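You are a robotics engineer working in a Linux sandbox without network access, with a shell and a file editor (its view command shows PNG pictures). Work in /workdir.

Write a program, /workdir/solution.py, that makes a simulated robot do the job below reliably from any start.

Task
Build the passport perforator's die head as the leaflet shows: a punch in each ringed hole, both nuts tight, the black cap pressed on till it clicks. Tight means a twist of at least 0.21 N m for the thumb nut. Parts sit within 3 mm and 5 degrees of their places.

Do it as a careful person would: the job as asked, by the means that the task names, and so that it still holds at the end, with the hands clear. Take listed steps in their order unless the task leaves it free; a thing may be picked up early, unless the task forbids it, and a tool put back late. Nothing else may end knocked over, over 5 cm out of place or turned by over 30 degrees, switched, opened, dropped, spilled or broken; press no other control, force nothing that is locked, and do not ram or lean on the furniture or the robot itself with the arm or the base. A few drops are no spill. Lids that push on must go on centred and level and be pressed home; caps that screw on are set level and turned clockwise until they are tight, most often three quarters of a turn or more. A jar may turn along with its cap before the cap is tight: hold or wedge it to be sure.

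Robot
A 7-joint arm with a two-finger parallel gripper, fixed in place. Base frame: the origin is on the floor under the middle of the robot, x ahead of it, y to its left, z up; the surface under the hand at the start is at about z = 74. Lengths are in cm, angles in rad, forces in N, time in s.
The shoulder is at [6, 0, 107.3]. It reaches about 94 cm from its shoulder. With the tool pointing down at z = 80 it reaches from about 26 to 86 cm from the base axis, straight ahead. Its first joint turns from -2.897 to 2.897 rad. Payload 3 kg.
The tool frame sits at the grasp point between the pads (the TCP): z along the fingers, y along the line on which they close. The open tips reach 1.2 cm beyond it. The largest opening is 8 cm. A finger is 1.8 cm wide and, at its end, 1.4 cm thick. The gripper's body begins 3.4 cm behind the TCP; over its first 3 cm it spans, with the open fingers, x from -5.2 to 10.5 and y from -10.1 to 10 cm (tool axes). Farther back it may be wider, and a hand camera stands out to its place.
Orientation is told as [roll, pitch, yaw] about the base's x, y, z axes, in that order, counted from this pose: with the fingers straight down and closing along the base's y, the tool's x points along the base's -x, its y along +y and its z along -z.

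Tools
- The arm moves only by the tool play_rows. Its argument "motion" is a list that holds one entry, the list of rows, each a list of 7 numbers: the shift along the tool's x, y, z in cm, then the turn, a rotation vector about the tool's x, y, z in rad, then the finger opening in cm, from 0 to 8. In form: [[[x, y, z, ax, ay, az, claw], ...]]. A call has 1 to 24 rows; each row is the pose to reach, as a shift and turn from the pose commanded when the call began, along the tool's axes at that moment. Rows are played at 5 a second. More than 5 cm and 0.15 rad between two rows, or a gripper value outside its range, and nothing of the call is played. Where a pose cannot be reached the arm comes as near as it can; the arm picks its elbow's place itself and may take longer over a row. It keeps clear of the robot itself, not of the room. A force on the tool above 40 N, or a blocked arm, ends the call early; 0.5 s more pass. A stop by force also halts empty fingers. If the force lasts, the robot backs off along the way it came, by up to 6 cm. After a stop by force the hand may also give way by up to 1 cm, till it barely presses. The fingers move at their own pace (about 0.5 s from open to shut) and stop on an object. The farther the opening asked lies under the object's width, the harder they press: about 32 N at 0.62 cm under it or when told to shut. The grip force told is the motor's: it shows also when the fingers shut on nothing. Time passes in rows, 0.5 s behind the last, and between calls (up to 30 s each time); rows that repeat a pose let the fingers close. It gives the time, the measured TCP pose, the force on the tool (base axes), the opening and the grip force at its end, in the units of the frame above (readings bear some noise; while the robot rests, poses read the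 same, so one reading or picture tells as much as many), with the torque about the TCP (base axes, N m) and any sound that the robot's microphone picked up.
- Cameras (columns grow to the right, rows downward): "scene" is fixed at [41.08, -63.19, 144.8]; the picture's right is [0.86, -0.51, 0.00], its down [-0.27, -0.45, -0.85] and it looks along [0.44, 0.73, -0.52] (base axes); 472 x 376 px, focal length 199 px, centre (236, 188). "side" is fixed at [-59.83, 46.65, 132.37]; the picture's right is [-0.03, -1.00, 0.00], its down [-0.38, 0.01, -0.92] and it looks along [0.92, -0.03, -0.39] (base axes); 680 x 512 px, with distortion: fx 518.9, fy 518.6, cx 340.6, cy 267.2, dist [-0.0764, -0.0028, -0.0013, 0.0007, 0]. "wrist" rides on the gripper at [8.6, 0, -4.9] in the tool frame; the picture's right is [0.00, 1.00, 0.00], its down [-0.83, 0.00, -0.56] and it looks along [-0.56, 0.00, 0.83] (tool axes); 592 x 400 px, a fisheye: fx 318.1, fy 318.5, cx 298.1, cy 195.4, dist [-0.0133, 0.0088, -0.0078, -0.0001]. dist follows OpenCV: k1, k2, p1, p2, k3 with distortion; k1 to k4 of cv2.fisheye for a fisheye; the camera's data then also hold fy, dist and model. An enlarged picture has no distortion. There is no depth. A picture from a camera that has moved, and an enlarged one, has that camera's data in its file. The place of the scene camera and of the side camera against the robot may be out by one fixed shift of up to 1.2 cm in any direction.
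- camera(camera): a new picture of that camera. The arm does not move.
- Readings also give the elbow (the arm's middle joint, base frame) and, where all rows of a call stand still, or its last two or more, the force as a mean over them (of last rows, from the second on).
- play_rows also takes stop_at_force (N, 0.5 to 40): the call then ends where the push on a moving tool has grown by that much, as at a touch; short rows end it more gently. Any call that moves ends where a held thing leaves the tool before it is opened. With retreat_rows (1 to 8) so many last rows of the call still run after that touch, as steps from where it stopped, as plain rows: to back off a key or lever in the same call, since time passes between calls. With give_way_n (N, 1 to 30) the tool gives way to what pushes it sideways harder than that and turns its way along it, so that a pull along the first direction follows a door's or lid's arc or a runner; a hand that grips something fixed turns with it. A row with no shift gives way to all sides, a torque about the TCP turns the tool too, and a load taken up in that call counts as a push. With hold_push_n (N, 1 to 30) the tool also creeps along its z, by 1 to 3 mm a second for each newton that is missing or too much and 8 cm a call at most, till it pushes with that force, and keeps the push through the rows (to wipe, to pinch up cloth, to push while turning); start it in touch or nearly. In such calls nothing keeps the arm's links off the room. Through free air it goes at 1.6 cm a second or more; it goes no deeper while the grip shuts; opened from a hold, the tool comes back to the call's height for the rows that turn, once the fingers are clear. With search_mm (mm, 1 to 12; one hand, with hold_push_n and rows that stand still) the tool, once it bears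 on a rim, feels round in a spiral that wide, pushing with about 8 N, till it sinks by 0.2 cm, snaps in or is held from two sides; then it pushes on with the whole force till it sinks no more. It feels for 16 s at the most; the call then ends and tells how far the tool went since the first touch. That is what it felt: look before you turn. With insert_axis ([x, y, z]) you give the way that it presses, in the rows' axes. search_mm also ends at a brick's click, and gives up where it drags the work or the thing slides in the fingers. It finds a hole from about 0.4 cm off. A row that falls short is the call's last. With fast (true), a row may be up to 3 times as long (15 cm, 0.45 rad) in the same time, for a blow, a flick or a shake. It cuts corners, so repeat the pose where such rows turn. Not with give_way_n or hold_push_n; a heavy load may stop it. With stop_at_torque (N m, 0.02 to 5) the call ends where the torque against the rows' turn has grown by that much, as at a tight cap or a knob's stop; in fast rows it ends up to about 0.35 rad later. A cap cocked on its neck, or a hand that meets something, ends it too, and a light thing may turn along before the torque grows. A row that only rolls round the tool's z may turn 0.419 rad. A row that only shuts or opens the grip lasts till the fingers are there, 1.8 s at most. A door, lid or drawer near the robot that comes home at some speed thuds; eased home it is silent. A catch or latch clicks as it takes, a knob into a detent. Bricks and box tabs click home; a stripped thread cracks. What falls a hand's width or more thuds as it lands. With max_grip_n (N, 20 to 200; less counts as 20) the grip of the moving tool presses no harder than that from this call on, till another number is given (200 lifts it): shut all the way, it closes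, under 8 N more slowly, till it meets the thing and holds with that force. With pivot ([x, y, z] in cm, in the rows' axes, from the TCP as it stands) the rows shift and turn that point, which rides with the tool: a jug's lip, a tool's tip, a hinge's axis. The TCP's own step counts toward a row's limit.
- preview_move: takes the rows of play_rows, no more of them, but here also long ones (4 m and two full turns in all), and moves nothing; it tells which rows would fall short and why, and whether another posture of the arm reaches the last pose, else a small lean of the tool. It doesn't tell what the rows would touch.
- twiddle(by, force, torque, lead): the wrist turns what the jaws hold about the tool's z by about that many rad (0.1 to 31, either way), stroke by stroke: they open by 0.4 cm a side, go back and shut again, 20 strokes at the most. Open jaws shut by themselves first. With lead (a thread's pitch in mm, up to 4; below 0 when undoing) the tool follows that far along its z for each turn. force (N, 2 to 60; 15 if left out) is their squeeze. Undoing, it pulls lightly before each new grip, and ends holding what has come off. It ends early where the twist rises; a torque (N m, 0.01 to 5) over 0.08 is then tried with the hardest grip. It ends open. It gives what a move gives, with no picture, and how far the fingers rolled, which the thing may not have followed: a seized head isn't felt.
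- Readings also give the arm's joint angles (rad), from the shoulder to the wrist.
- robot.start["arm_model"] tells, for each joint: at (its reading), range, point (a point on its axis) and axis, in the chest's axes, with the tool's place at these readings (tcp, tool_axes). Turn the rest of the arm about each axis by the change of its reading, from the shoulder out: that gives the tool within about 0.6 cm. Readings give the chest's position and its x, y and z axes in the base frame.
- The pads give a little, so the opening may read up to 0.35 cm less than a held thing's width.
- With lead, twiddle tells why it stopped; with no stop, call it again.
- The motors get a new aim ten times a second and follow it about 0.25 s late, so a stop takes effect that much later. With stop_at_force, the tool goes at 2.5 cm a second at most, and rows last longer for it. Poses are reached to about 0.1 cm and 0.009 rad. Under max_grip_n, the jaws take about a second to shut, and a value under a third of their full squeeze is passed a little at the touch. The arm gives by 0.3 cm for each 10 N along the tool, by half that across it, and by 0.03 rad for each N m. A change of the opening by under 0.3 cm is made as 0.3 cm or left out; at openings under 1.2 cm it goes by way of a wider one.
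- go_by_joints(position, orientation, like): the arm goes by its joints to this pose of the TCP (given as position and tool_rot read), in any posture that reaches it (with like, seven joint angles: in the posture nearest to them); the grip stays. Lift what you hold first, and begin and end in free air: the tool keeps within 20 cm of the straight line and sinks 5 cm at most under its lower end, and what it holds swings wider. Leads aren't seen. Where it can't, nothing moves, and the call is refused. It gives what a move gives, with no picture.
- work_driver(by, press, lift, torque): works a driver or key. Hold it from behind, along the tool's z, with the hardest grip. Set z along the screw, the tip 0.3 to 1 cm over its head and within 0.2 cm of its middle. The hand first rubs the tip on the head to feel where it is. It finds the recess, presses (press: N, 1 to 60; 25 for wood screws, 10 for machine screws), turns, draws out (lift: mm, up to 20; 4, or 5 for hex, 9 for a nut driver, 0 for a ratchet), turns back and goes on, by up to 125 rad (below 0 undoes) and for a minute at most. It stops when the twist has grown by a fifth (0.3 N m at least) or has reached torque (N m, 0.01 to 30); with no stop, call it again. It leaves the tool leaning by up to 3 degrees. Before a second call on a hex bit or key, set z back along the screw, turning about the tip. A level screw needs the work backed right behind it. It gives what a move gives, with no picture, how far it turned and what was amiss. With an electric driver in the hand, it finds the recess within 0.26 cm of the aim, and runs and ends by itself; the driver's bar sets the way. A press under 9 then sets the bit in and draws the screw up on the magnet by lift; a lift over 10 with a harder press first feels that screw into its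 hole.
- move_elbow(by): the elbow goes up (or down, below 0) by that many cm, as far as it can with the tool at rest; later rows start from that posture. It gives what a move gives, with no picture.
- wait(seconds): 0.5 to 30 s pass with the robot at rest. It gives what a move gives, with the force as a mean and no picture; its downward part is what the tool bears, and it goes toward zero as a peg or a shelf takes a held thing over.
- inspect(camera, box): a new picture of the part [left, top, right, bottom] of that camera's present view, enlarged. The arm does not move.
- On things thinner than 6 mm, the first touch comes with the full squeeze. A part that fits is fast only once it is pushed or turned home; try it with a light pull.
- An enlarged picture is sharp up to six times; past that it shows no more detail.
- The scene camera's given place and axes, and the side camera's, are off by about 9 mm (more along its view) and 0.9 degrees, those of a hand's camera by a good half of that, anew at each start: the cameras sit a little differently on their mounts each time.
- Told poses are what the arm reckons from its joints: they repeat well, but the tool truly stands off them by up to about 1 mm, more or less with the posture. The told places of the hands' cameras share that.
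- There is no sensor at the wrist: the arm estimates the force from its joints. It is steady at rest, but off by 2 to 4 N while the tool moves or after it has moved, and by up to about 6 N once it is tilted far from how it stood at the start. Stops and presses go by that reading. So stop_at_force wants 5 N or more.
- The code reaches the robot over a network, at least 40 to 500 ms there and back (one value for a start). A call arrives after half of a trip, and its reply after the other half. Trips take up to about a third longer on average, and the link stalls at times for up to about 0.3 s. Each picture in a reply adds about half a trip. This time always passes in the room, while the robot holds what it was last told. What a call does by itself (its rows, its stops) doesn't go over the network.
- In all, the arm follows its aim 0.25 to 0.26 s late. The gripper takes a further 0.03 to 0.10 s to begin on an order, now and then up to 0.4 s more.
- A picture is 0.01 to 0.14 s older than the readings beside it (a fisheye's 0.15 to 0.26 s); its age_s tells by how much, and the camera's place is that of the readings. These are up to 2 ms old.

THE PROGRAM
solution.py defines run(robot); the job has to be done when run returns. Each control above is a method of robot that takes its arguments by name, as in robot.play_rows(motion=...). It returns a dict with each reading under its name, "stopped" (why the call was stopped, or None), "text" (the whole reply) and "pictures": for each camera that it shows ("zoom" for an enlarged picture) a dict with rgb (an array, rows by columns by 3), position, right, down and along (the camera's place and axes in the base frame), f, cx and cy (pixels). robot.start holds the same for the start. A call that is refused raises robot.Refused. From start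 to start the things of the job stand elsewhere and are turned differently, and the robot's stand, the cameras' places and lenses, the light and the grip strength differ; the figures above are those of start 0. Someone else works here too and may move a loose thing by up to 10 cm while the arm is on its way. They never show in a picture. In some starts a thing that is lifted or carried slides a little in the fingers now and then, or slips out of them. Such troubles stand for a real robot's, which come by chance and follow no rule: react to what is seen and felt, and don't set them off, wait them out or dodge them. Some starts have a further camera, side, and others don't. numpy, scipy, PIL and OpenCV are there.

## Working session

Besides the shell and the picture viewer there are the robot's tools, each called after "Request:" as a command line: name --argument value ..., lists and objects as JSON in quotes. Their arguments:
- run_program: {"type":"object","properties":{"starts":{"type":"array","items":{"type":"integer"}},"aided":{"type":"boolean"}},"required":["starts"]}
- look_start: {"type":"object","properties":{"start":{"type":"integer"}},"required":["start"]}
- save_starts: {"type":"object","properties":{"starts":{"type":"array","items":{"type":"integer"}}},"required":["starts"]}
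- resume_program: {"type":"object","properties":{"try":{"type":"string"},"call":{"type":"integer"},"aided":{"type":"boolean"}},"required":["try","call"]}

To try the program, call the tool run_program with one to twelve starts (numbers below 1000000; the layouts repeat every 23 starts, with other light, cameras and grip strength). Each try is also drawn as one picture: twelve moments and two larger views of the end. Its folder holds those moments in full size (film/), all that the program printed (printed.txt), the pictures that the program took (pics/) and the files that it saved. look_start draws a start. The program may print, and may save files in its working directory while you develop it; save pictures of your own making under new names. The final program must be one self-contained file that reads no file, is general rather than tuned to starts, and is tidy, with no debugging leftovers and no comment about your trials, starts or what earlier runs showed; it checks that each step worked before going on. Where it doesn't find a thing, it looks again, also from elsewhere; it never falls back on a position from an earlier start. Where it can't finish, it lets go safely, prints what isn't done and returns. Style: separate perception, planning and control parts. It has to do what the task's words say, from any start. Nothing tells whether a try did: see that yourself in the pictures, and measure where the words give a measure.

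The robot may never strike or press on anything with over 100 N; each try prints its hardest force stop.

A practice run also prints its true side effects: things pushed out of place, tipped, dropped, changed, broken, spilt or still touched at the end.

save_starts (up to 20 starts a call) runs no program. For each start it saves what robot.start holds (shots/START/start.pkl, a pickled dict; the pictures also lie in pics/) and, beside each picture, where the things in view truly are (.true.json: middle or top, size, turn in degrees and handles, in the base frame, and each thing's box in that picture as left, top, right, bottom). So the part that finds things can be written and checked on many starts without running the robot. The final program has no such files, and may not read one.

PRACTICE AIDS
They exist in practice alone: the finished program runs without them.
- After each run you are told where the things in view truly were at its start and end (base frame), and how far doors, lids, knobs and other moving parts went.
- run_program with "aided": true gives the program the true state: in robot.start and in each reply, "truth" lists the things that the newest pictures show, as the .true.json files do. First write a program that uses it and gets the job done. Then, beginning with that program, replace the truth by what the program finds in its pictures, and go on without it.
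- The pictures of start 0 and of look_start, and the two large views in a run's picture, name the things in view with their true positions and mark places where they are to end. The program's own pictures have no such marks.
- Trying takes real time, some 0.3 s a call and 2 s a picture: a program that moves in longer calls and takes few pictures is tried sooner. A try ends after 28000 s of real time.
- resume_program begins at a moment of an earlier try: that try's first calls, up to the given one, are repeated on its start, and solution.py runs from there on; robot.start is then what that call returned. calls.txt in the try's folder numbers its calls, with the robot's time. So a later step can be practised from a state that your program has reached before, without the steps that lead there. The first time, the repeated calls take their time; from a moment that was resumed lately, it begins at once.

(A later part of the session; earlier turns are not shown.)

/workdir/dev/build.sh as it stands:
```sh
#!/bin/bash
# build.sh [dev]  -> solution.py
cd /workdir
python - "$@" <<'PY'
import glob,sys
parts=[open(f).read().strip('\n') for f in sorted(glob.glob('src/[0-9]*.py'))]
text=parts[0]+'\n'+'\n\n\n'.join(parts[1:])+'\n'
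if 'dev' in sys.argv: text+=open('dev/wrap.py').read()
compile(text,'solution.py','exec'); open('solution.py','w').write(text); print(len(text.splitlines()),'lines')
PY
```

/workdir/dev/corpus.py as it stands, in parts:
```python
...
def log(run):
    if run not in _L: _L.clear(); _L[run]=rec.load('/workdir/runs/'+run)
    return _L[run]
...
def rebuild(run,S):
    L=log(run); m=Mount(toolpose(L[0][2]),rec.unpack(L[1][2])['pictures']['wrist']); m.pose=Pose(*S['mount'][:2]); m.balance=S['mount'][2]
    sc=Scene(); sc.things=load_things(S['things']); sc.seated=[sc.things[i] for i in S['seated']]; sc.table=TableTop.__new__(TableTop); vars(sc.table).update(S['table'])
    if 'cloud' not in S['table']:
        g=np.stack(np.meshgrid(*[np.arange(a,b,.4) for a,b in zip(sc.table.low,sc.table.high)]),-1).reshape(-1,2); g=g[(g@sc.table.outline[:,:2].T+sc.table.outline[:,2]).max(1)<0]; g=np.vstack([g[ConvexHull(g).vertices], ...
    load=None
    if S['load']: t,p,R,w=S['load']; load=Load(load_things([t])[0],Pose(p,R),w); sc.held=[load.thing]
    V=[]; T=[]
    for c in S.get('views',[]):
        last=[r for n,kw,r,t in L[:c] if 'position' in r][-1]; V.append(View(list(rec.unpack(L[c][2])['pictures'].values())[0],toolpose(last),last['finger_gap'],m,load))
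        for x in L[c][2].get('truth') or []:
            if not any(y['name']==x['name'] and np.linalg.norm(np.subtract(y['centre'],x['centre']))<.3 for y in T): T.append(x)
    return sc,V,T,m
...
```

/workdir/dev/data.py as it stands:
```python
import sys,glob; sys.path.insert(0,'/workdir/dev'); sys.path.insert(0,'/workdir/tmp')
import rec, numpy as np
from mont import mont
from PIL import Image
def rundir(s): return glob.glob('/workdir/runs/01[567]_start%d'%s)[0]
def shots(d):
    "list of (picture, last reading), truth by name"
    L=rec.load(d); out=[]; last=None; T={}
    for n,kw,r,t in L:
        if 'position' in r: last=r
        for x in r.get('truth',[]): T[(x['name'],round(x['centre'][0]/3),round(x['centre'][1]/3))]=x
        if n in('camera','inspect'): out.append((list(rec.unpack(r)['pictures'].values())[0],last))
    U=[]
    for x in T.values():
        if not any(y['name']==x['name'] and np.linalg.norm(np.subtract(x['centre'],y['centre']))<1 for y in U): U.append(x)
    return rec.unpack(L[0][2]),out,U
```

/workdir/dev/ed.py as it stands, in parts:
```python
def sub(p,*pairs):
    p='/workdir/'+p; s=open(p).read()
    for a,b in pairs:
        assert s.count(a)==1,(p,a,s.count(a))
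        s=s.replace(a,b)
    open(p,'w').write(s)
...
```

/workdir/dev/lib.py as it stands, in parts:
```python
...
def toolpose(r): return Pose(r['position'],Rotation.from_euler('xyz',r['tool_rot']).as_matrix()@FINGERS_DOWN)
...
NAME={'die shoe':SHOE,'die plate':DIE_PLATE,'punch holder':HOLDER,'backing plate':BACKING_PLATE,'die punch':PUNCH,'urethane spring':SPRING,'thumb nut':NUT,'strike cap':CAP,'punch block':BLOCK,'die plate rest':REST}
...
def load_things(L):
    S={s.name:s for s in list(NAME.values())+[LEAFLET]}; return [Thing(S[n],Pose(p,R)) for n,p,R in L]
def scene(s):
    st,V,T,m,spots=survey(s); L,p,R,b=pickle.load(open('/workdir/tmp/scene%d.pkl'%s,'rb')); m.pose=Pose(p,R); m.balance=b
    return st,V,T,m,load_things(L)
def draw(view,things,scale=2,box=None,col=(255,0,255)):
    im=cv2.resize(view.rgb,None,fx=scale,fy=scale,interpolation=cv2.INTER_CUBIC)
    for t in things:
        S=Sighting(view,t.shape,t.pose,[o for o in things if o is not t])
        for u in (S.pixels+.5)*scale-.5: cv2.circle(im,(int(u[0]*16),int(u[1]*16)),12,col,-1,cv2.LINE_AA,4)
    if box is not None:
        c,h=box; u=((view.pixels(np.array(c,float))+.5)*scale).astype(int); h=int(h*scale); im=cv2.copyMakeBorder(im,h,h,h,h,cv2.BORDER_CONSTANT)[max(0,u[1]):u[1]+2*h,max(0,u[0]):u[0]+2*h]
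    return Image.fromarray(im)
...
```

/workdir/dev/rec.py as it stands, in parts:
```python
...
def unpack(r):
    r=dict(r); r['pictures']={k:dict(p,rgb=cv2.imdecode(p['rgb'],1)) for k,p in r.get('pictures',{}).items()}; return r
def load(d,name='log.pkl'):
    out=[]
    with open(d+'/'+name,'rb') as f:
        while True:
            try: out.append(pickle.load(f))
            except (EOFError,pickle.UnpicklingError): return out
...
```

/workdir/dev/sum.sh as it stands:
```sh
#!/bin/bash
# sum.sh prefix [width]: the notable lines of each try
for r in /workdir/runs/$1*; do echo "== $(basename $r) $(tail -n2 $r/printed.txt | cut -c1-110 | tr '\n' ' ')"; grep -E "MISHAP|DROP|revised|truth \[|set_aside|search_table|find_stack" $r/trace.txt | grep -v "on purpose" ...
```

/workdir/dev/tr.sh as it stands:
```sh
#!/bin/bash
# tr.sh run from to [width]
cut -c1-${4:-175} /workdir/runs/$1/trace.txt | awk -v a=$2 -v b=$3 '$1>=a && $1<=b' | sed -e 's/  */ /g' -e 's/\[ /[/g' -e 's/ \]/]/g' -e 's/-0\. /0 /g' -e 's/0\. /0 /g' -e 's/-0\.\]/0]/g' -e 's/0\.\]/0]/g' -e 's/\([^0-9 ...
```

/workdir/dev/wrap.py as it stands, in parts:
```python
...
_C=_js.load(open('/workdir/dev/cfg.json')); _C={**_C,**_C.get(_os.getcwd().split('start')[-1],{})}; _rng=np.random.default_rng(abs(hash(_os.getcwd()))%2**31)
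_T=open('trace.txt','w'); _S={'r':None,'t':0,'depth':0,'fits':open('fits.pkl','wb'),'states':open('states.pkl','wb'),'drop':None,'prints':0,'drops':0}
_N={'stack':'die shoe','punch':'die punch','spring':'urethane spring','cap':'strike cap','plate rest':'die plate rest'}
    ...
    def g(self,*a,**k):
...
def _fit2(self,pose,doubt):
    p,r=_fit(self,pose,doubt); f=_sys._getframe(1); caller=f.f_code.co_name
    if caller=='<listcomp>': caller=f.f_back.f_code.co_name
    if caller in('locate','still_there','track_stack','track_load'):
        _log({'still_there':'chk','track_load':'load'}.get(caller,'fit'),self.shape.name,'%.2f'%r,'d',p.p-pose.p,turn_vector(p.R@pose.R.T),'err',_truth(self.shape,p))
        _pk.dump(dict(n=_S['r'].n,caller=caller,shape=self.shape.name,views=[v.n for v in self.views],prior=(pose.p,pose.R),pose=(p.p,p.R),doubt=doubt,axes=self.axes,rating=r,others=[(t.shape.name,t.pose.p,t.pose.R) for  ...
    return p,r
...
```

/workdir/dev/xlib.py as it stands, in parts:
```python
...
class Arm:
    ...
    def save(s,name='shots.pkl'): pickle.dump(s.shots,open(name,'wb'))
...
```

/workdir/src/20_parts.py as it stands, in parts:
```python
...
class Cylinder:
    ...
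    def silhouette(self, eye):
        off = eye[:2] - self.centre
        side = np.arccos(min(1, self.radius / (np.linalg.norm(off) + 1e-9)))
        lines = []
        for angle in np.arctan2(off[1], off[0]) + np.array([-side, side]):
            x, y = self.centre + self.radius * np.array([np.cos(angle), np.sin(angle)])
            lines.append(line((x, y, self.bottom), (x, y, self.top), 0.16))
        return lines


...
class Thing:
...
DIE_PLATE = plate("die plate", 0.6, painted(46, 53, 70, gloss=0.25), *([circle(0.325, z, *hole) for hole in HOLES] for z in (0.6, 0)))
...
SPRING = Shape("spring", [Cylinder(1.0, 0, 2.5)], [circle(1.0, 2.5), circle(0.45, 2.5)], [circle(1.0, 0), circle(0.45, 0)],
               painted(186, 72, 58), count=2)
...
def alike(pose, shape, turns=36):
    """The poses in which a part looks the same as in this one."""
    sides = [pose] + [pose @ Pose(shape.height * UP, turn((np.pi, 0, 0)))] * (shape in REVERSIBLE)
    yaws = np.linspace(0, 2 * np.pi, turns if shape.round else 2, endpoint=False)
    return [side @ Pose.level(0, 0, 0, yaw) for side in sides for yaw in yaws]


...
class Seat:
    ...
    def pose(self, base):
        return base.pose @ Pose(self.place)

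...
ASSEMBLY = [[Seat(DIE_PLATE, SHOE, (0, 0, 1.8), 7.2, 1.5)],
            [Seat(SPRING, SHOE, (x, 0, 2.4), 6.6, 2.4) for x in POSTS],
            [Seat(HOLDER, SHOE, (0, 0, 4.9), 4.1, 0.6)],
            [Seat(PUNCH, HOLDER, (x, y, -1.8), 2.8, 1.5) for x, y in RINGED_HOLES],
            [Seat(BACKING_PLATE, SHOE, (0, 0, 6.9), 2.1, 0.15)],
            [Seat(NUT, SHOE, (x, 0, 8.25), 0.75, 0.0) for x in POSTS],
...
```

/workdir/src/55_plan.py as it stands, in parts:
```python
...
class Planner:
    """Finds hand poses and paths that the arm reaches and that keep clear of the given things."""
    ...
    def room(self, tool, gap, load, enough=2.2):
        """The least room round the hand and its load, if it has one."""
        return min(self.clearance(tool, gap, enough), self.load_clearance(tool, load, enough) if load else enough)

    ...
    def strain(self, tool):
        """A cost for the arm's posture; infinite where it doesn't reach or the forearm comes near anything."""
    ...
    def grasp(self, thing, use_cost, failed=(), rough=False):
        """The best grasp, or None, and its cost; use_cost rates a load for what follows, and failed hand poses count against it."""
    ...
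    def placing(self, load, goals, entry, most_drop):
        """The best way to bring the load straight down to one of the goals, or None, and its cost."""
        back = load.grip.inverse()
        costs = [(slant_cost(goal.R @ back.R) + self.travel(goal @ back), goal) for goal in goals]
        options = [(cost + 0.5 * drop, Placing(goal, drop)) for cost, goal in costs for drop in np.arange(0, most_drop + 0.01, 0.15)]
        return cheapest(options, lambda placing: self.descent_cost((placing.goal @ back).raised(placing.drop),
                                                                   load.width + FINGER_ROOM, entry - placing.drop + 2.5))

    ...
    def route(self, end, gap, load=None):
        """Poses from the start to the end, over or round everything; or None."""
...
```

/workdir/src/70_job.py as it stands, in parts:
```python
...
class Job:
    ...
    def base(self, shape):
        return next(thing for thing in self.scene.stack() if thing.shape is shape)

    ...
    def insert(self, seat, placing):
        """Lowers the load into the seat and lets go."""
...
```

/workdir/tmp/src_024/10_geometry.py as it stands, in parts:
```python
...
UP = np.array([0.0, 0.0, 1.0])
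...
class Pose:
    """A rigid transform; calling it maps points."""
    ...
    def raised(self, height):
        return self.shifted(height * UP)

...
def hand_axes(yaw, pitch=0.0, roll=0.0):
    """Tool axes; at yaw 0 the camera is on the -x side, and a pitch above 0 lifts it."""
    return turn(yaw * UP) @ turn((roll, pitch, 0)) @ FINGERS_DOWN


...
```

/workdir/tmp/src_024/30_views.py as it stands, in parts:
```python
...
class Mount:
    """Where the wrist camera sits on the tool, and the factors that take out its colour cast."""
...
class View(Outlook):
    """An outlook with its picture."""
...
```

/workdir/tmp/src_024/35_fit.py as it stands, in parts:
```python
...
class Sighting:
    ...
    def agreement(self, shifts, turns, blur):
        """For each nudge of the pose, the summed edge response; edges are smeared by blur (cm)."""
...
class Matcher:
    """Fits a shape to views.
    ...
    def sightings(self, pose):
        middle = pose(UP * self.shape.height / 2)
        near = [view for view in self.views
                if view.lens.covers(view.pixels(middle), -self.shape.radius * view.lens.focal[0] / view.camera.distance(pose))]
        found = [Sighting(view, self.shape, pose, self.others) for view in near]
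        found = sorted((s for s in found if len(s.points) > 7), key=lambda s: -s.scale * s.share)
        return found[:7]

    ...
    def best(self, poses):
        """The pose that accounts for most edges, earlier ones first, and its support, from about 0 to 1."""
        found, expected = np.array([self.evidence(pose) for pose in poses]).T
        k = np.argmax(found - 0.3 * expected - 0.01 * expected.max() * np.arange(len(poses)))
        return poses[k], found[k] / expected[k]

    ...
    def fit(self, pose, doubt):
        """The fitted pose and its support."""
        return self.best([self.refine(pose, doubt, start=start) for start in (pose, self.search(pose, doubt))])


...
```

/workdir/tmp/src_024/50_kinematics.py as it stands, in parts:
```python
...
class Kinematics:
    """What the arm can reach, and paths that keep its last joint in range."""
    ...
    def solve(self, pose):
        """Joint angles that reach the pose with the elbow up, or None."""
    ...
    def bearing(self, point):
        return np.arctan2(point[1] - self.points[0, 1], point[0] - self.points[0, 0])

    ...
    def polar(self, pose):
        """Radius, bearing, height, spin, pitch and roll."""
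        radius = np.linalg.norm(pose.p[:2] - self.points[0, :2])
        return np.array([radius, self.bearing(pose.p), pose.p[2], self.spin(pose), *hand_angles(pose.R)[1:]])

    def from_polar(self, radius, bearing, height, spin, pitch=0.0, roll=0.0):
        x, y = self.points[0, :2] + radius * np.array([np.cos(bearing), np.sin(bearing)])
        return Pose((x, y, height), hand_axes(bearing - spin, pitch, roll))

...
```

```bash
cd /workdir; export OMP_NUM_THREADS=1 OPENBLAS_NUM_THREADS=1; cat > tmp/e2.py <<'E'
import sys; sys.path.insert(0,'dev')
from corpus import *
run='027_start11'; L=log(run); F=[f for f in rec.load('runs/'+run,'fits.pkl') if f['n']==109 and f['caller']=='track_load']
m=Mount(toolpose(L[0][2]),rec.unpack(L[1][2])['pictures']['wrist']); m.pose=Pose(*F[0]['mount'][:2])
for f in F:
    V=[]
    for c in f['views']:
        last=[r for n,kw,r,t in L[:c] if 'position' in r][-1]; V.append(View(list(rec.unpack(L[c][2])['pictures'].values())[0],toolpose(last),last['finger_gap'],m))
    p=Pose(*f['pose']); M=Matcher(SPRING,V,load_things(f['others']))
    print(f['rating'],p.p,p.R[:,2],np.linalg.det(p.R),[(len(s.points),s.agreement(np.zeros((1,3)),np.eye(3)[None],0.03)) for s in M.sightings(p)], abs(p.R.T@p.R-np.eye(3)).max())
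    draw(V[1],[Thing(SPRING,p)],1).save('tmp/b%d.png'%F.index(f) if 0 else 'tmp/b_%.2f.png'%f['rating'])
E
python tmp/e2.py; python -c "
from PIL import Image; import glob
f=sorted(glob.glob('tmp/b_0*.png')); ims=[Image.open(x) for x in (f[0],f[-1])]; o=Image.new('RGB',(1184,592)); [o.paste(im,(592*i,0)) for i,im in enumerate(ims)]; o.save('tmp/a.png')"
```

```text
0.11083444605082883 [35.71  58.328 87.127] [ 0.009 -0.005 -1.   ] 1.0000000000000022 [(78, array([4.579])), (78, array([13.265]))] 1.5543122344752192e-15
0.12514233678110312 [35.709 58.327 87.13 ] [ 0.007 -0.009 -1.   ] 1.0000000000000024 [(78, array([6.077])), (78, array([14.071]))] 1.9984014443252818e-15
0.9241675971711193 [35.708 58.328 87.142] [ 0.002 -0.02  -1.   ] 1.0000000000000016 [(79, array([76.963])), (79, array([73.677]))] 1.3322676295501878e-15
```

View /workdir/tmp/a.png

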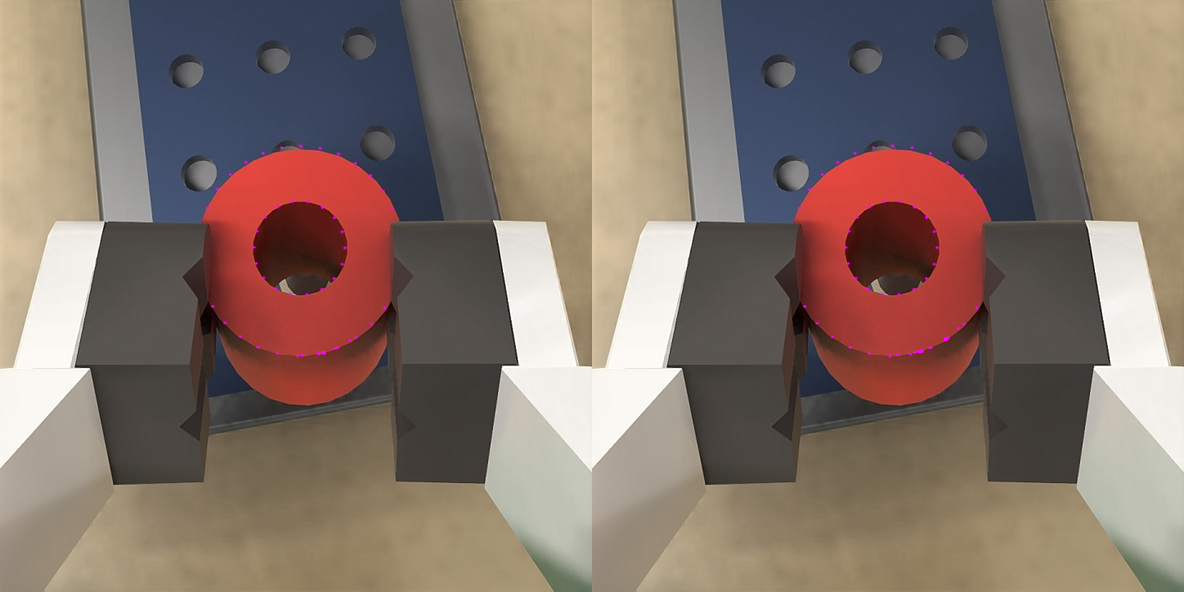

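```bash
cd /workdir; export OMP_NUM_THREADS=1 OPENBLAS_NUM_THREADS=1; python - <<'E'
import sys; sys.path.insert(0,'dev')
from ed import *
sub('src/20_parts.py',("""        off = eye[:2] - self.centre
        side = np.arccos(min(1, self.radius / (np.linalg.norm(off) + 1e-9)))
        lines = []
""","""        \"\"\"The two lines in which the wall ends as seen from an eye, with fewer points if they are seen end-on.\"\"\"
        off = eye[:2] - self.centre
        side = np.arccos(min(1, self.radius / (np.linalg.norm(off) + 1e-9)))
        spacing = max(0.16, 0.055 * abs(eye[2] - self.top) / (np.linalg.norm(off) + 1e-9))
        lines = []
"""),("(x, y, self.top), 0.16))","(x, y, self.top), spacing))"))
E
cat > tmp/e3.py <<'E'
# redo the load fits of earlier tries: groups of fits with the same call
import sys; sys.path.insert(0,'dev')
from corpus import *
SH={s.name:s for s in NAME.values()}
for run in sys.argv[1:]:
    L=log(run); F=[f for f in rec.load('runs/'+run,'fits.pkl') if f['caller']=='track_load' and SH[f['shape']].round]
    m=Mount(toolpose(L[0][2]),rec.unpack(L[1][2])['pictures']['wrist'])
    for n in sorted({f['n'] for f in F}):
        G=[f for f in F if f['n']==n]; m.pose=Pose(*G[0]['mount'][:2]); V=[]
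        for c in G[0]['views']:
            last=[r for _,kw,r,t in L[:c] if 'position' in r][-1]; V.append(View(list(rec.unpack(L[c][2])['pictures'].values())[0],toolpose(last),last['finger_gap'],m))
        M=Matcher(SH[G[0]['shape']],V,load_things(G[0]['others'])); M.axes=G[0]['axes']
        R=[M.fit(Pose(*f['prior']),f['doubt']) for f in G]; p,r=M.best([x[0] for x in R])
        print(run,n,G[0]['shape'],'old',[round(f['rating'],2) for f in G],'new',[round(x[1],2) for x in R],'best',[x[0] for x in R].index(p),'tilt %.2f'%np.arccos(abs(p.R[2,2])))
E
python tmp/e3.py 027_start11; cat tmp/t10.py
```

```text
027_start11 69 spring old [np.float64(0.12), np.float64(0.68), np.float64(0.26)] new [np.float64(0.12), np.float64(0.68), np.float64(0.26)] best 1 tilt 1.57
027_start11 91 spring old [np.float64(0.85), np.float64(0.85), np.float64(0.94)] new [np.float64(0.86), np.float64(0.86), np.float64(0.84)] best 0 tilt 0.01
027_start11 94 spring old [np.float64(0.9), np.float64(0.91), np.float64(0.78)] new [np.float64(0.77), np.float64(0.88), np.float64(0.88)] best 2 tilt 0.02
027_start11 109 spring old [np.float64(0.11), np.float64(0.13), np.float64(0.92)] new [np.float64(0.62), np.float64(0.62), np.float64(0.62)] best 0 tilt 0.01
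027_start11 121 spring old [np.float64(0.28), np.float64(0.9), np.float64(0.76)] new [np.float64(0.59), np.float64(0.87), np.float64(0.87)] best 2 tilt 0.02
027_start11 135 spring old [np.float64(0.76), np.float64(0.76), np.float64(0.61)] new [np.float64(0.76), np.float64(0.76), np.float64(0.61)] best 0 tilt 0.00
"survey of saved views; writes tmp/scene{s}.pkl"
import sys; sys.path.insert(0,'/workdir/dev')
from lib import *
cv2.setNumThreads(1)
for s in map(int,sys.argv[1:]):
    st,V,T,m,spots=survey(s); W=V[:24]; t0=time.time(); S=Scene(); S.survey(W,(-25,-65),(115,110)); K=S.things
    ins=min(S.table.inset(np.array(x['centre'])) for x in T if x['name'] in NAME)
    print('==',s,len(K),'%.0fs'%(time.time()-t0),'inset %.1f'%ins,'missing',[x.name for x in S.missing()],*['%s(%s t%.2f)'%(t.shape.name,'?' if e is None else '%.1f'%np.linalg.norm(e),t.pose.tilt) for t in K if t.shape not in(LEAFLET,) and ((e:=err(t,T)) is not None and np.linalg.norm(e)>.3 or t.shape.round and t.pose.tilt>.01)],flush=True)
    pickle.dump((dump_things(K),m.pose.p,m.pose.R,m.balance),open('tmp/scene%d.pkl'%s,'wb'))
```

```bash
cd /workdir; export OMP_NUM_THREADS=1 OPENBLAS_NUM_THREADS=1; (python tmp/t10.py 0 1 2 3 4 5 6 7 8 9 10 11 > tmp/o1.txt 2>&1 &  python tmp/t10.py 12 13 14 15 16 17 18 19 20 21 22 > tmp/o2.txt 2>&1; wait); cat tmp/o1.txt tmp/o2.txt | cut -c1-140; cat tmp/p1.py
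```

```text
== 0 20 40s inset 5.9 missing []
== 1 20 37s inset 5.4 missing []
== 2 20 39s inset 8.6 missing []
== 3 20 43s inset 11.9 missing [] plate rest(1.2 t0.00)
== 4 20 44s inset 5.7 missing []
== 5 20 42s inset 6.0 missing []
== 6 20 42s inset 6.9 missing []
== 7 20 41s inset 8.0 missing []
== 8 20 41s inset 9.3 missing []
== 9 20 41s inset 6.2 missing []
== 10 20 41s inset 9.1 missing [] punch(0.3 t0.00)
== 11 20 44s inset 8.6 missing []
== 12 20 39s inset 3.4 missing []
== 13 20 39s inset 7.0 missing []
== 14 20 37s inset 9.0 missing [] backing plate(0.4 t0.03)
== 15 20 46s inset 6.6 missing []
== 16 20 43s inset 5.9 missing []
== 17 20 42s inset 9.8 missing []
== 18 20 42s inset 7.8 missing []
== 19 20 41s inset 4.0 missing []
== 20 20 43s inset 5.2 missing []
== 21 20 41s inset 4.8 missing []
== 22 20 41s inset 9.9 missing [] thumb nut(0.4 t0.00)
"nominal plan of all steps on the saved scenes"
import sys; sys.path.insert(0,'/workdir/dev')
from lib import *
class Tab:
    def __init__(s,K): s.h=ConvexHull(np.vstack([t.cloud()[:,:2] for t in K])).equations
    def inset(s,p): return -(p[:,:2]@s.h[:,:2].T+s.h[:,2]).max()
only=[a for a in sys.argv[1:] if not a.isdigit()]
for s in [int(a) for a in sys.argv[1:] if a.isdigit()]:
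    st,V,T,m,K=scene(s); k=Kinematics(st); fixed=[]; here=k.from_polar(60,k.bearing(K[0].pose.p),104,-3,.4); out=[]; t0=time.time()
    for seat in [x for g in ASSEMBLY for x in g]:
        base=next(t for t in K if t.shape is seat.base); parts=sorted([t for t in K if t.shape is seat.shape and t not in fixed],key=lambda p:-k.polar(p.pose)[0])
        if seat.shape is CAP:
            for t in fixed:
                if t.shape is NUT: t.pose=t.pose.raised(-.75)
        th=parts[0]
        if not only or seat.shape.name[:3] in only:
            t1=time.time()
            for th in parts:
                P=Planner(k,[t for t in K if t is not th],here)
                g,c=P.grasp(th,lambda L:P.placing(L,alike(seat.pose(base),seat.shape,12),seat.entry,seat.drop)[1])
                if g: break
            if g is None: out.append('%s:NOGRASP'%seat.shape.name)
            else:
                raw=g.tool.inverse()@th.pose; L=Load(th,raw,g.width); r1=P.route(g.tool.raised(6),g.width+1); P.start=g.tool.raised(6)
                pl,c2=P.placing(L,alike(seat.pose(base),seat.shape),seat.entry,seat.drop); here=(pl.goal@L.grip.inverse()).raised(seat.entry+1.6); r2=P.route(here,g.width,L)
                if only or c>4 or not r1 or not r2 or raw.angle(L.grip)>.05 or th.pose.tilt>.05 or time.time()-t1>8: out.append('%s c%.1f tilt%.2f sq%.2f p%.2f d%.2f %.0fs%s%s'%(seat.shape.name,c,th.pose.tilt,raw.angle(squeezed(raw,th.shape)),hand_angles(here.R)[1],pl.drop,time.time()-t1,'' if r1 else ' NOROUTE1','' if r2 else ' NOROUTE2'))
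        th.pose=seat.pose(base); fixed.append(th)
    print(s,'%.0fs'%(time.time()-t0),*out,sep=' | ',flush=True)
```

```bash
cd /workdir; export OMP_NUM_THREADS=1 OPENBLAS_NUM_THREADS=1; dev/build.sh dev; (nohup python tmp/p1.py $(seq 0 22) > tmp/o1.txt 2>&1 &) ; echo
```

```text
2259 lines
```

Request:
resume_program --try "024_start10" --call 162 --aided true

```text
start 10: the program ran to its end; ended at 460 s after 47 calls; force stops 0; side effects: none; picture: runs/028_start10/film.png
truly, at the start (base frame, cm): die shoe middle [47.9, 22.1, 78.5], turned -144.0 degrees; die plate middle [18.9, 50.1, 74.5], turned 150.0 degrees; punch holder middle [40.3, 39.6, 74.5], turned 165.0 degrees; backing plate middle [42.9, 71.5, 75.1], turned 80.0 degrees; die punch middle [67.5, 9.6, 75.9], turned -97.0 degrees; die punch middle [62.8, 21.2, 75.9], turned -141.0 degrees; die punch middle [57.1, 14.2, 75.9], turned 2.0 degrees; die punch middle [57.7, 31.5, 75.9], turned 173.0 degrees; die punch middle [82.2, 33.8, 75.9], turned -28.0 degrees; die punch middle [73.7, 4.2, 75.9], turned -71.0 degrees; die punch middle [61.2, 34.4, 75.9], turned 39.0 degrees; die punch middle [77.4, 13.1, 75.9], turned -115.0 degrees; urethane spring middle [73.5, -3.1, 75.2], turned -100.0 degrees; urethane spring middle [49.1, 46.6, 75.2], turned -53.0 degrees; thumb nut middle [66.2, 17.4, 74.7], turned -108.0 degrees; thumb nut middle [63.4, 11.9, 74.7], turned 121.0 degrees
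truly, at the end (base frame, cm): die shoe middle [47.9, 22.1, 78.5], turned -144.0 degrees; die plate middle [47.9, 22.1, 76.1], turned -144.0 degrees; punch holder middle [47.9, 22.2, 79.4], turned -144.0 degrees; backing plate middle [42.9, 71.5, 75.1], turned 80.0 degrees; die punch middle [46.9, 23.6, 79.0], turned -140.0 degrees; die punch middle [62.8, 21.2, 75.9], turned -141.0 degrees; die punch middle [57.1, 14.2, 75.9], turned 2.0 degrees; die punch middle [57.7, 31.5, 75.9], turned 173.0 degrees; die punch middle [50.2, 26.1, 79.0], turned -146.0 degrees; die punch middle [64.7, 15.4, 74.5], turned -124.0 degrees; die punch middle [49.6, 23.4, 79.0], turned 163.0 degrees; die punch middle [52.3, 23.2, 79.0], turned 9.0 degrees; urethane spring middle [42.2, 18.0, 77.6], turned -78.0 degrees; urethane spring middle [53.5, 26.3, 77.6], turned -69.0 degrees; thumb nut middle [66.2, 17.4, 74.7], turned -108.0 degrees; thumb nut middle [63.4, 11.9, 74.7], turned 121.0 degrees
Stopped, as dev stop. Not done: seat a punch (4x), seat a backing plate (1x), seat a thumb nut (2x), run down a thumb nut (2x), tighten a thumb nut (2x), seat a cap (1x), press the cap home (1x)
calls 47 sim 460 real 78 cpu 12 drops 0 MB 168
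```

```bash
cd /workdir; cat > dev/cfg.json <<'E'
{"7":{"resume":"024_start7","call":290,"stop":14},
 "10":{"resume":"024_start10","call":276,"stop":22,"drop":{"cap":1},"most":1}}
E
cat tmp/o1.txt | cut -c1-220
```

```text
0 | 34s | punch holder c1.0 tilt0.20 sq0.00 p-0.00 d0.00 0s | backing plate c4.2 tilt0.13 sq0.00 p0.39 d0.00 13s
1 | 39s | die plate c5.0 tilt0.29 sq0.19 p0.00 d1.50 14s | punch c3.1 tilt0.00 sq0.00 p0.39 d1.20 9s
2 | 18s | die plate c2.9 tilt0.11 sq0.00 p0.00 d0.45 6s
3 | 26s | die plate c2.0 tilt0.28 sq0.00 p-0.00 d0.45 1s | punch c4.5 tilt0.00 sq0.00 p0.52 d1.20 7s
4 | 15s
5 | 22s | backing plate c1.4 tilt0.11 sq0.00 p-0.00 d0.00 0s
6 | 33s | die plate c6.1 tilt0.27 sq0.22 p-0.00 d1.50 9s | spring c3.3 tilt0.00 sq0.00 p0.39 d1.50 10s | backing plate c4.0 tilt0.18 sq0.05 p0.45 d0.00 5s
7 | 22s | die plate c2.0 tilt0.15 sq0.00 p0.00 d0.45 1s | punch c3.8 tilt0.00 sq0.00 p0.52 d1.20 8s | backing plate c1.1 tilt0.12 sq0.00 p-0.00 d0.00 0s
8 | 23s | die plate:NOGRASP | punch c6.8 tilt0.00 sq0.00 p-0.65 d0.90 4s | backing plate c1.2 tilt0.14 sq0.00 p-0.00 d0.00 0s
9 | 25s | die plate:NOGRASP
10 | 19s
11 | 16s | backing plate c1.3 tilt0.11 sq0.00 p0.00 d0.00 1s | cap c7.8 tilt0.00 sq0.00 p0.65 d0.00 2s
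12 | 37s | die plate c3.0 tilt0.15 sq0.00 p-0.00 d0.45 8s | punch c2.6 tilt0.00 sq0.00 p0.26 d0.90 9s | backing plate c4.8 tilt0.28 sq0.00 p0.65 d0.00 7s
```

Request:
resume_program --try "024_start10" --call 276 --aided true

```text
start 10: the program ran to its end; ended at 1255 s after 276 calls; force stops 0; side effects: none; picture: runs/029_start10/film.png
truly, at the start (base frame, cm): die shoe middle [47.9, 22.1, 78.5], turned -144.0 degrees; die plate middle [18.9, 50.1, 74.5], turned 150.0 degrees; punch holder middle [40.3, 39.6, 74.5], turned 165.0 degrees; backing plate middle [42.9, 71.5, 75.1], turned 80.0 degrees; die punch middle [67.5, 9.6, 75.9], turned -97.0 degrees; die punch middle [62.8, 21.2, 75.9], turned -141.0 degrees; die punch middle [57.1, 14.2, 75.9], turned 2.0 degrees; die punch middle [57.7, 31.5, 75.9], turned 173.0 degrees; die punch middle [82.2, 33.8, 75.9], turned -28.0 degrees; die punch middle [73.7, 4.2, 75.9], turned -71.0 degrees; die punch middle [61.2, 34.4, 75.9], turned 39.0 degrees; die punch middle [77.4, 13.1, 75.9], turned -115.0 degrees; urethane spring middle [73.5, -3.1, 75.2], turned -100.0 degrees; urethane spring middle [49.1, 46.6, 75.2], turned -53.0 degrees; thumb nut middle [66.2, 17.4, 74.7], turned -108.0 degrees; thumb nut middle [63.4, 11.9, 74.7], turned 121.0 degrees
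truly, at the end (base frame, cm): die shoe middle [47.8, 22.0, 78.5], turned -145.0 degrees; die plate middle [47.8, 22.0, 76.1], turned -145.0 degrees; punch holder middle [47.9, 21.9, 79.4], turned -145.0 degrees; backing plate middle [47.7, 22.0, 81.9], turned 35.0 degrees; die punch middle [45.5, 18.1, 79.0], turned 94.0 degrees; die punch middle [62.8, 21.2, 75.9], turned -141.0 degrees; die punch middle [43.4, 21.0, 79.0], turned -23.0 degrees; die punch middle [57.7, 31.5, 75.9], turned 173.0 degrees; die punch middle [50.2, 25.8, 79.0], turned 152.0 degrees; die punch middle [48.4, 20.3, 80.5], turned 94.0 degrees; die punch middle [52.3, 22.9, 79.0], turned -142.0 degrees; urethane spring middle [42.1, 18.0, 77.6], turned -77.0 degrees; urethane spring middle [53.6, 26.0, 77.6], turned -75.0 degrees; thumb nut middle [42.1, 18.0, 82.3], turned 64.0 degrees; thumb nut middle [53.6, 26.0, 82.7], turned -92.0 degrees; strike cap middle [68.6, 35.5, 74.9], turned 64.0 degrees
Stopped, as the thumb nut isn't down on the plate. Not done: tighten a thumb nut (1x), seat a cap (1x), press the cap home (1x)
calls 276 sim 1255 real 913 cpu 39 drops 0 MB 169
```

```bash
cd /workdir; dev/sum.sh 029 220; dev/tr.sh 029_start10 0 300 150 | grep -v -E " (chk|fingers|stack|load|went|lined|swung) " | head -70; sed -n 13,30p tmp/o1.txt | cut -c1-200
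```

```text
== 029_start10 Stopped, as the thumb nut isn't down on the plate. Not done: tighten a thumb nut (1x), seat a cap (1x), press  calls 276 sim 1255 real 913 cpu 39 drops 0 MB 169 
10 revised: gone punch@[61.29 18.08 74.3]T1.45 | new punch@[67.44 9.45 74.] err [-0.06 -0.15 0.]
159 MISHAP the thumb nut isn't down on the plate
175 MISHAP the thumb nut isn't down on the plate
194 MISHAP the thumb nut isn't down on the plate
210 MISHAP the thumb nut isn't down on the plate
226 MISHAP the thumb nut isn't down on the plate
242 MISHAP the thumb nut isn't down on the plate
258 MISHAP the thumb nut isn't down on the plate
274 MISHAP the thumb nut isn't down on the plate
 1 .0 > recover [62.64 16.76 74.53]
 2 586.2 > look_round [62.64 16.76 74.53]
 10 601.5 fit punch block .87 d [0 -.03 0] [0 0 0] err 
 10 601.5 fit thumb nut .80 d [.01 -.05 0] [0 0 0] err [-.02 -.22 .05]
 10 601.5 fit thumb nut .86 d [.01 -.03 0] [0 0 0] err [-.05 -.18 .05]
 10 601.5 fit punch .01 d [.05 .09 0] [0 0 -.01] err [-.13 -4.36 -1.37]
 10 601.5 revised: gone punch@[61.29 18.08 74.3]T1.45 | new punch@[67.44 9.45 74.] err [-.06 -.15 0] | missing []
 10 601.5 > fill punch[4.2 1.8 -1.8] 
 10 601.5 > pick punch@[67.44 9.45 74.] .
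 12 614.7 fit punch .64 d [.05 .15 0] [0 0 0] err [-.01 0 0]
 12 614.7 > take punch@[67.49 9.6 74.] w1.3 [67.49 9.6 77.7]/[-1.31 0 0]
 14 622.5 feel e [.01 -.08 -.06] 
 16 625.2 > sight punch[4.2 1.8 -1.8]
 19 630.0 = drop .60 [45.37 18.18 77.08]/[0 0 1.85] grip [.12 .03 3.81]/[-1.31 .01 -.02]
 19 630.0 > insert punch[4.2 1.8 -1.8] drop .60 [45.37 18.18 77.08]/[0 0 1.85]
 23 638.6 feel e [.04 .06 .03] 
 23 638.6 > release 4.00
 25 641.2 > confirm punch[4.2 1.8 -1.8] punch@[45.39 18.23 77.72]
 26 641.2 fit punch .54 d [-.01 .01 -.07] [0 0 0] err [-.12 .02 -.11]
 26 641.2 > fill backing plate[0 0 6.9] 
 26 641.2 > pick backing plate@[43.01 71.29 74.12] .
 30 654.3 fit backing plate .73 d [-.07 .08 .06] [.01 .06 0] err [.07 -.12 -.14]
 30 654.3 > take backing plate@[42.94 71.36 74.19] w1.6 [42.9 71.33 76.38]/[-2.47 .09 0]
 32 661.3 feel e [-.06 .03 -.04] 
 34 664.0 > sight backing plate[0 0 6.9]
 36 669.5 = drop .00 [47.84 22.04 80.87]/[0 0 .63] grip [-.15 .04 2.18]/[2.41 .1 -.06]
 36 669.5 > insert backing plate[0 0 6.9] drop .00 [47.84 22.04 80.87]/[0 0 .63]
 41 678.6 feel e [.01 .03 .2] 
 41 678.6 > release 4.00
 43 682.0 > confirm backing plate[0 0 6.9] backing plate@[47.86 22.06 81.12]
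 44 682.0 fit backing plate .63 d [-.01 .05 .12] [-.04 -.01 0] err [-.04 -.1 -.11]
 44 682.0 > fill thumb nut[-7. 0 8.25] 
 44 682.0 > pick thumb nut@[66.18 17.18 74.] .
 46 685.9 fit thumb nut .74 d [.08 .03 0] [0 0 0] err [.07 -.19 .05]
 46 685.9 > take thumb nut@[66.27 17.21 74.] w2.8 [66.27 17.21 75.45]/[2.88 0 0]
 48 691.8 feel e [.02 .04 -.01] 
 50 694.5 > sight thumb nut[-7. 0 8.25]
 53 697.8 = drop .00 [42.22 17.9 82.26]/[0 0 .1] grip [-.01 .03 1.42]/[2.88 .01 0]
 53 697.8 > insert thumb nut[-7. 0 8.25] drop .00 [42.22 17.9 82.26]/[0 0 .1]
 57 705.6 feel e [-.02 .05 -.05] stopped in row 8: the force on the tool changed by
 57 705.6 > release 4.00
 59 708.2 > confirm thumb nut[-7. 0 8.25] thumb nut@[42.21 17.96 82.26]
 60 708.2 fit thumb nut .73 d [.03 0 .04] [0 0 0] err [.04 -.09 -.02]
 60 708.2 > fill thumb nut[7. 0 8.25] 
 60 708.2 > pick thumb nut@[63.35 11.72 74.] .
 62 712.0 fit thumb nut .75 d [.07 0 0] [0 0 0] err [.02 -.18 .05]
 62 712.0 > take thumb nut@[63.42 11.72 74.] w2.8 [63.42 11.72 75.45]/[2.62 0 0]
 64 717.9 feel e [0 -.05 .01] 
 66 720.6 > sight thumb nut[7. 0 8.25]
 69 723.4 = drop .00 [53.49 26.1 82.23]/[0 .01 .28] grip [.02 .03 1.44]/[2.61 0 -.01]
 69 723.4 > insert thumb nut[7. 0 8.25] drop .00 [53.49 26.1 82.23]/[0 .01 .28]
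 73 731.3 feel e [.07 0 -.01] stopped in row 8: the force on the tool changed by
 73 731.3 > release 4.00
 75 733.9 > confirm thumb nut[7. 0 8.25] thumb nut@[53.55 26.11 82.28]
 76 733.9 fit thumb nut .68 d [.04 .02 .05] [0 0 0] err [.06 -.1 .03]
 76 733.9 > run_down 0
 79 737.0 fit thumb nut .68 d [.02 0 .02] [0 0 0] err [-.02 -.12 .01]
 79 737.0 gauge .77
 79 737.0 > strokes thumb nut@[42.17 17.88 82.26] 34.82
 81 744.2 feel e [.02 0 .06] 
 97 797.4 swung
 99 797.4 fit thumb nut .65 d [-.01 .03 .01] [0 0 0] err [-.01 .03 -.06]
 99 797.4 gauge .09
 99 797.4 > run_down 1
 101 802.9 swung
 103 802.9 fit thumb nut .60 d [-.02 .03 .01] [0 0 0] err [.05 -.07 -.05]
 103 802.9 gauge .76
 103 802.9 > strokes thumb nut@[53.45 26.13 82.2] 34.08
 107 817.5 swung
 109 821.9 feel e [.03 -.03 .01] 
12 | 37s | die plate c3.0 tilt0.15 sq0.00 p-0.00 d0.45 8s | punch c2.6 tilt0.00 sq0.00 p0.26 d0.90 9s | backing plate c4.8 tilt0.28 sq0.00 p0.65 d0.00 7s
13 | 33s | die plate c3.4 tilt0.28 sq0.05 p0.00 d0.60 11s | spring c2.8 tilt0.00 sq0.00 p0.26 d1.35 7s NOROUTE1 NOROUTE2
14 | 33s | die plate c2.5 tilt0.13 sq0.00 p-0.00 d0.45 3s | punch c4.8 tilt0.00 sq0.00 p-0.39 d0.45 4s | backing plate c5.1 tilt0.03 sq0.00 p0.52 d0.00 5s
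15 | 17s | backing plate c1.4 tilt0.22 sq0.00 p-0.00 d0.00 1s
16 | 20s | backing plate c1.8 tilt0.13 sq0.00 p0.13 d0.00 2s
17 | 17s | die plate c2.7 tilt0.16 sq0.00 p-0.00 d0.30 4s | backing plate c1.6 tilt0.13 sq0.00 p-0.00 d0.00 1s
18 | 25s
19 | 29s | backing plate c4.2 tilt0.13 sq0.00 p0.39 d0.00 11s
20 | 21s | thumb nut c4.1 tilt0.00 sq0.00 p0.52 d0.00 8s
21 | 19s | die plate c7.2 tilt0.29 sq0.19 p-0.00 d1.50 4s
22 | 34s | die plate c5.0 tilt0.27 sq0.16 p-0.00 d1.35 12s | punch c3.3 tilt0.00 sq0.00 p0.39 d1.20 9s | backing plate c1.7 tilt0.23 sq0.00 p0.00 d0.00 1s
```

```bash
cd /workdir; export OMP_NUM_THREADS=1 OPENBLAS_NUM_THREADS=1
sed -e "s#^only=#Planner.BODY[2]=Box((-5.3,-3),(-3.5,3.5),(-10.6,-5.6)).grown(.25); Planner.CORNERS=np.vstack([b.corners() for b in Planner.BODY])\nonly=#" tmp/p1.py > tmp/p1o.py
(python tmp/p1o.py 8 9 13 1 6 21 22 die spr > tmp/o2.txt 2>&1 & python tmp/p1.py 8 9 13 1 6 21 22 die spr > tmp/o3.txt; wait); cut -c1-230 tmp/o2.txt; echo; cut -c1-230 tmp/o3.txt
```

```text
8 | 13s | die plate:NOGRASP | spring c1.5 tilt0.00 sq0.00 p0.00 d1.50 2s | spring c1.4 tilt0.00 sq0.00 p0.00 d1.50 3s
9 | 16s | die plate:NOGRASP | spring c3.1 tilt0.00 sq0.00 p0.39 d1.50 8s | spring c1.4 tilt0.00 sq0.00 p0.00 d1.50 2s
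13 | 21s | die plate c3.4 tilt0.28 sq0.05 p0.00 d0.60 12s | spring c2.7 tilt0.00 sq0.00 p-0.13 d0.90 7s | spring c1.4 tilt0.00 sq0.00 p0.00 d1.50 2s
1 | 21s | die plate c5.0 tilt0.29 sq0.19 p0.00 d1.50 16s | spring c1.4 tilt0.00 sq0.00 p0.00 d1.50 3s | spring c1.4 tilt0.00 sq0.00 p0.00 d1.50 3s
6 | 24s | die plate c6.1 tilt0.27 sq0.22 p-0.00 d1.50 10s | spring c3.3 tilt0.00 sq0.00 p0.39 d1.50 12s | spring c1.4 tilt0.00 sq0.00 p0.00 d1.50 2s
21 | 9s | die plate c7.2 tilt0.29 sq0.19 p-0.00 d1.50 4s | spring c1.3 tilt0.00 sq0.00 p0.00 d1.50 2s | spring c1.4 tilt0.00 sq0.00 p0.00 d1.50 2s
22 | 18s | die plate c5.0 tilt0.27 sq0.16 p-0.00 d1.35 13s | spring c1.4 tilt0.00 sq0.00 p0.00 d1.50 2s | spring c1.4 tilt0.00 sq0.00 p0.00 d1.50 2s

8 | 12s | die plate:NOGRASP | spring c1.5 tilt0.00 sq0.00 p0.00 d1.50 2s | spring c1.4 tilt0.00 sq0.00 p0.00 d1.50 3s
9 | 16s | die plate:NOGRASP | spring c3.1 tilt0.00 sq0.00 p0.39 d1.50 8s | spring c1.4 tilt0.00 sq0.00 p0.00 d1.50 2s
13 | 21s | die plate c3.4 tilt0.28 sq0.05 p0.00 d0.60 12s | spring c2.8 tilt0.00 sq0.00 p0.26 d1.35 7s NOROUTE1 NOROUTE2 | spring c1.4 tilt0.00 sq0.00 p0.00 d1.50 2s
1 | 20s | die plate c5.0 tilt0.29 sq0.19 p0.00 d1.50 15s | spring c1.4 tilt0.00 sq0.00 p0.00 d1.50 3s | spring c1.4 tilt0.00 sq0.00 p0.00 d1.50 3s
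6 | 24s | die plate c6.1 tilt0.27 sq0.22 p-0.00 d1.50 10s | spring c3.3 tilt0.00 sq0.00 p0.39 d1.50 12s | spring c1.4 tilt0.00 sq0.00 p0.00 d1.50 2s
21 | 9s | die plate c7.2 tilt0.29 sq0.19 p-0.00 d1.50 4s | spring c1.3 tilt0.00 sq0.00 p0.00 d1.50 2s | spring c1.4 tilt0.00 sq0.00 p0.00 d1.50 2s
22 | 17s | die plate c5.0 tilt0.27 sq0.16 p-0.00 d1.35 13s | spring c1.4 tilt0.00 sq0.00 p0.00 d1.50 2s | spring c1.4 tilt0.00 sq0.00 p0.00 d1.50 2s
```

```bash
cd /workdir; export OMP_NUM_THREADS=1 OPENBLAS_NUM_THREADS=1; cat src/50_kinematics.py | sed -n 1,90p; cat > tmp/e4.py <<'E'
import sys; sys.path.insert(0,'/workdir/dev')
from lib import *
st,V,T,m,K=scene(13); k=Kinematics(st); here=k.from_polar(60,k.bearing(K[0].pose.p),104,-3,.4)
seat=ASSEMBLY[0][0]; base=K[0]; th=[t for t in K if t.shape is DIE_PLATE][0]; th.pose=seat.pose(base)
here=Pose(base.pose.p+UP*12,hand_axes(base.pose.yaw))
seat=ASSEMBLY[1][0]; th=sorted([t for t in K if t.shape is SPRING],key=lambda p:-k.polar(p.pose)[0])[0]
for yaw in (0,np.pi):
  here=Pose(base.pose.p+UP*12,hand_axes(base.pose.yaw+yaw))
  P=Planner(k,[t for t in K if t is not th],here); g,c=P.grasp(th,lambda L:P.placing(L,alike(seat.pose(base),seat.shape,12),seat.entry,seat.drop)[1])
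  end=g.tool.raised(6); print('spring',th.pose.p,'polar',np.array(k.polar(end)),'from',np.array(k.polar(here)),'route',bool(P.route(end,3)))
  for h in (0,3,6,8,11,15,21): print(h,'room %.2f'%P.room(g.tool.raised(h),3,None),'strain %.2f'%P.strain(g.tool.raised(h)),k.solve(g.tool.raised(h)))
E
python tmp/e4.py
```

```text
# =====================================================================================
# Planning
# =====================================================================================


class Kinematics:
    """What the arm can reach, and paths that keep its last joint in range."""

    ELBOW_BEND = 0.62
    JOINT_MARGIN = 0.12

    def __init__(self, start):
        model = start["arm_model"]
        chest = Pose(start["chest position"], np.array(start["chest axes"]).T)
        self.zero = np.array(model["at"])
        self.points = chest(model["point"])
        self.axes = unit(np.array(model["axis"]) @ chest.R.T)
        tool_axes = Rotation.from_matrix(np.array(model["tool_axes"]).T).as_matrix()
        self.tool = chest @ Pose(model["tcp"], tool_axes)
        self.low, self.high = np.array(model["range"]).T + [[self.JOINT_MARGIN], [-self.JOINT_MARGIN]]
        self.low[3] = self.ELBOW_BEND
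        self.mid_spin = (self.low[6] + self.high[6]) / 2

    def forward(self, joints):
        """The tool's pose, and each joint's place and axis."""
        R, shift = np.eye(3), np.zeros(3)
        points, axes = [], []
        for point, axis, angle in zip(self.points, self.axes, joints - self.zero):
            points.append(R @ point + shift)
            axes.append(R @ axis)
            R = R @ turn(axis * angle)
            shift = points[-1] - R @ point
        return Pose(shift, R) @ self.tool, np.array(points), np.array(axes)

    def solve(self, pose):
        """Joint angles that reach the pose with the elbow up, or None."""
        radius, bearing, _, spin = self.polar(pose)[:4]
        joints = np.clip([bearing, radius / 50 - 0.8, 0, 3.6 - radius / 32, 0, 1.1, spin], self.low, self.high)
        ease = np.array([1, 1, 0.1, 1, 1, 1, 1])
        for _ in range(40):
            tool, points, axes = self.forward(joints)
            error = np.r_[(pose.p - tool.p) / 30, cv2.Rodrigues(pose.R @ tool.R.T)[0].ravel()]
            if np.linalg.norm(error) < 1e-3:
                return joints if abs(joints[2]) < 0.9 else None
            jacobian = np.vstack([np.cross(axes, tool.p - points).T / 30, axes.T])
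            free = ease.copy()
            for _ in range(2):
                weighted = jacobian * free
                step = weighted.T @ np.linalg.solve(weighted @ jacobian.T + 1e-3 * np.eye(6), error)
                free[((joints <= self.low) & (step < 0)) | ((joints >= self.high) & (step > 0))] = 0
            if np.abs(step).max() < 2e-4:
                break
            joints = np.clip(joints + step * min(1, 0.4 / np.abs(step).max()), self.low, self.high)
        return None

    def bearing(self, point):
        return np.arctan2(point[1] - self.points[0, 1], point[0] - self.points[0, 0])

    def spin(self, pose):
        """About the last joint's angle."""
        return wrap(self.bearing(pose.p) - hand_yaw(pose.R), self.mid_spin)

    def polar(self, pose):
        """Radius, bearing, height, spin, pitch and roll."""
        radius = np.linalg.norm(pose.p[:2] - self.points[0, :2])
        return np.array([radius, self.bearing(pose.p), pose.p[2], self.spin(pose), *hand_angles(pose.R)[1:]])

    def from_polar(self, radius, bearing, height, spin, pitch=0.0, roll=0.0):
        x, y = self.points[0, :2] + radius * np.array([np.cos(bearing), np.sin(bearing)])
        return Pose((x, y, height), hand_axes(bearing - spin, pitch, roll))

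    def sweep(self, start, end):
        """Poses from start (left out) to end, swinging round the shoulder."""
        a, b = self.polar(start), self.polar(end)
        length = np.linalg.norm((b - a)[:3] * [1, max(a[0], b[0]), 1])
        angle = abs((b - a)[1] - (b - a)[3]) + np.linalg.norm((b - a)[4:])
        count = int(max(length / 4.0, angle / 0.135)) + 1
        return [self.from_polar(*(a + (b - a) * k / count)) for k in range(1, count + 1)]


def straight(start, end, step=2.5):
    """Poses from start (left out) to end on a line, at most a step apart."""
    count = int(max(start.distance(end) / step, start.angle(end) / 0.135)) + 1
    return [start.toward(end, k / count) for k in range(1, count + 1)]


spring [62.856 39.751 74.   ] polar [69.437  0.608 82.48   1.131  0.262 -0.   ] from [59.244  1.089 86.    -1.348  0.     0.   ] route False
0 room 0.60 strain 0.00 [0.543 0.939 0.024 1.421 0.266 0.924 0.906]
3 room 1.27 strain 0.00 [0.543 0.88  0.022 1.444 0.262 0.96  0.915]
6 room 0.78 strain 0.00 [0.543 0.825 0.02  1.458 0.257 0.999 0.926]
8 room 0.44 strain 0.00 [0.542 0.79  0.019 1.464 0.254 1.028 0.933]
11 room 0.00 strain 0.00 [0.542 0.743 0.018 1.464 0.249 1.073 0.945]
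15 room 0.28 strain 0.00 [0.541 0.686 0.016 1.454 0.242 1.139 0.961]
21 room 2.20 strain 0.00 [0.539 0.62  0.014 1.407 0.233 1.25  0.986]
spring [62.856 39.751 74.   ] polar [69.437  0.608 82.48   1.131  0.262 -0.   ] from [59.244  1.089 86.     1.794  0.     0.   ] route False
0 room 0.60 strain 0.00 [0.543 0.939 0.024 1.421 0.266 0.924 0.906]
3 room 1.27 strain 0.00 [0.543 0.88  0.022 1.444 0.262 0.96  0.915]
6 room 0.78 strain 0.00 [0.543 0.825 0.02  1.458 0.257 0.999 0.926]
8 room 0.44 strain 0.00 [0.542 0.79  0.019 1.464 0.254 1.028 0.933]
11 room 0.00 strain 0.00 [0.542 0.743 0.018 1.464 0.249 1.073 0.945]
15 room 0.28 strain 0.00 [0.541 0.686 0.016 1.454 0.242 1.139 0.961]
21 room 2.20 strain 0.00 [0.539 0.62  0.014 1.407 0.233 1.25  0.986]
```

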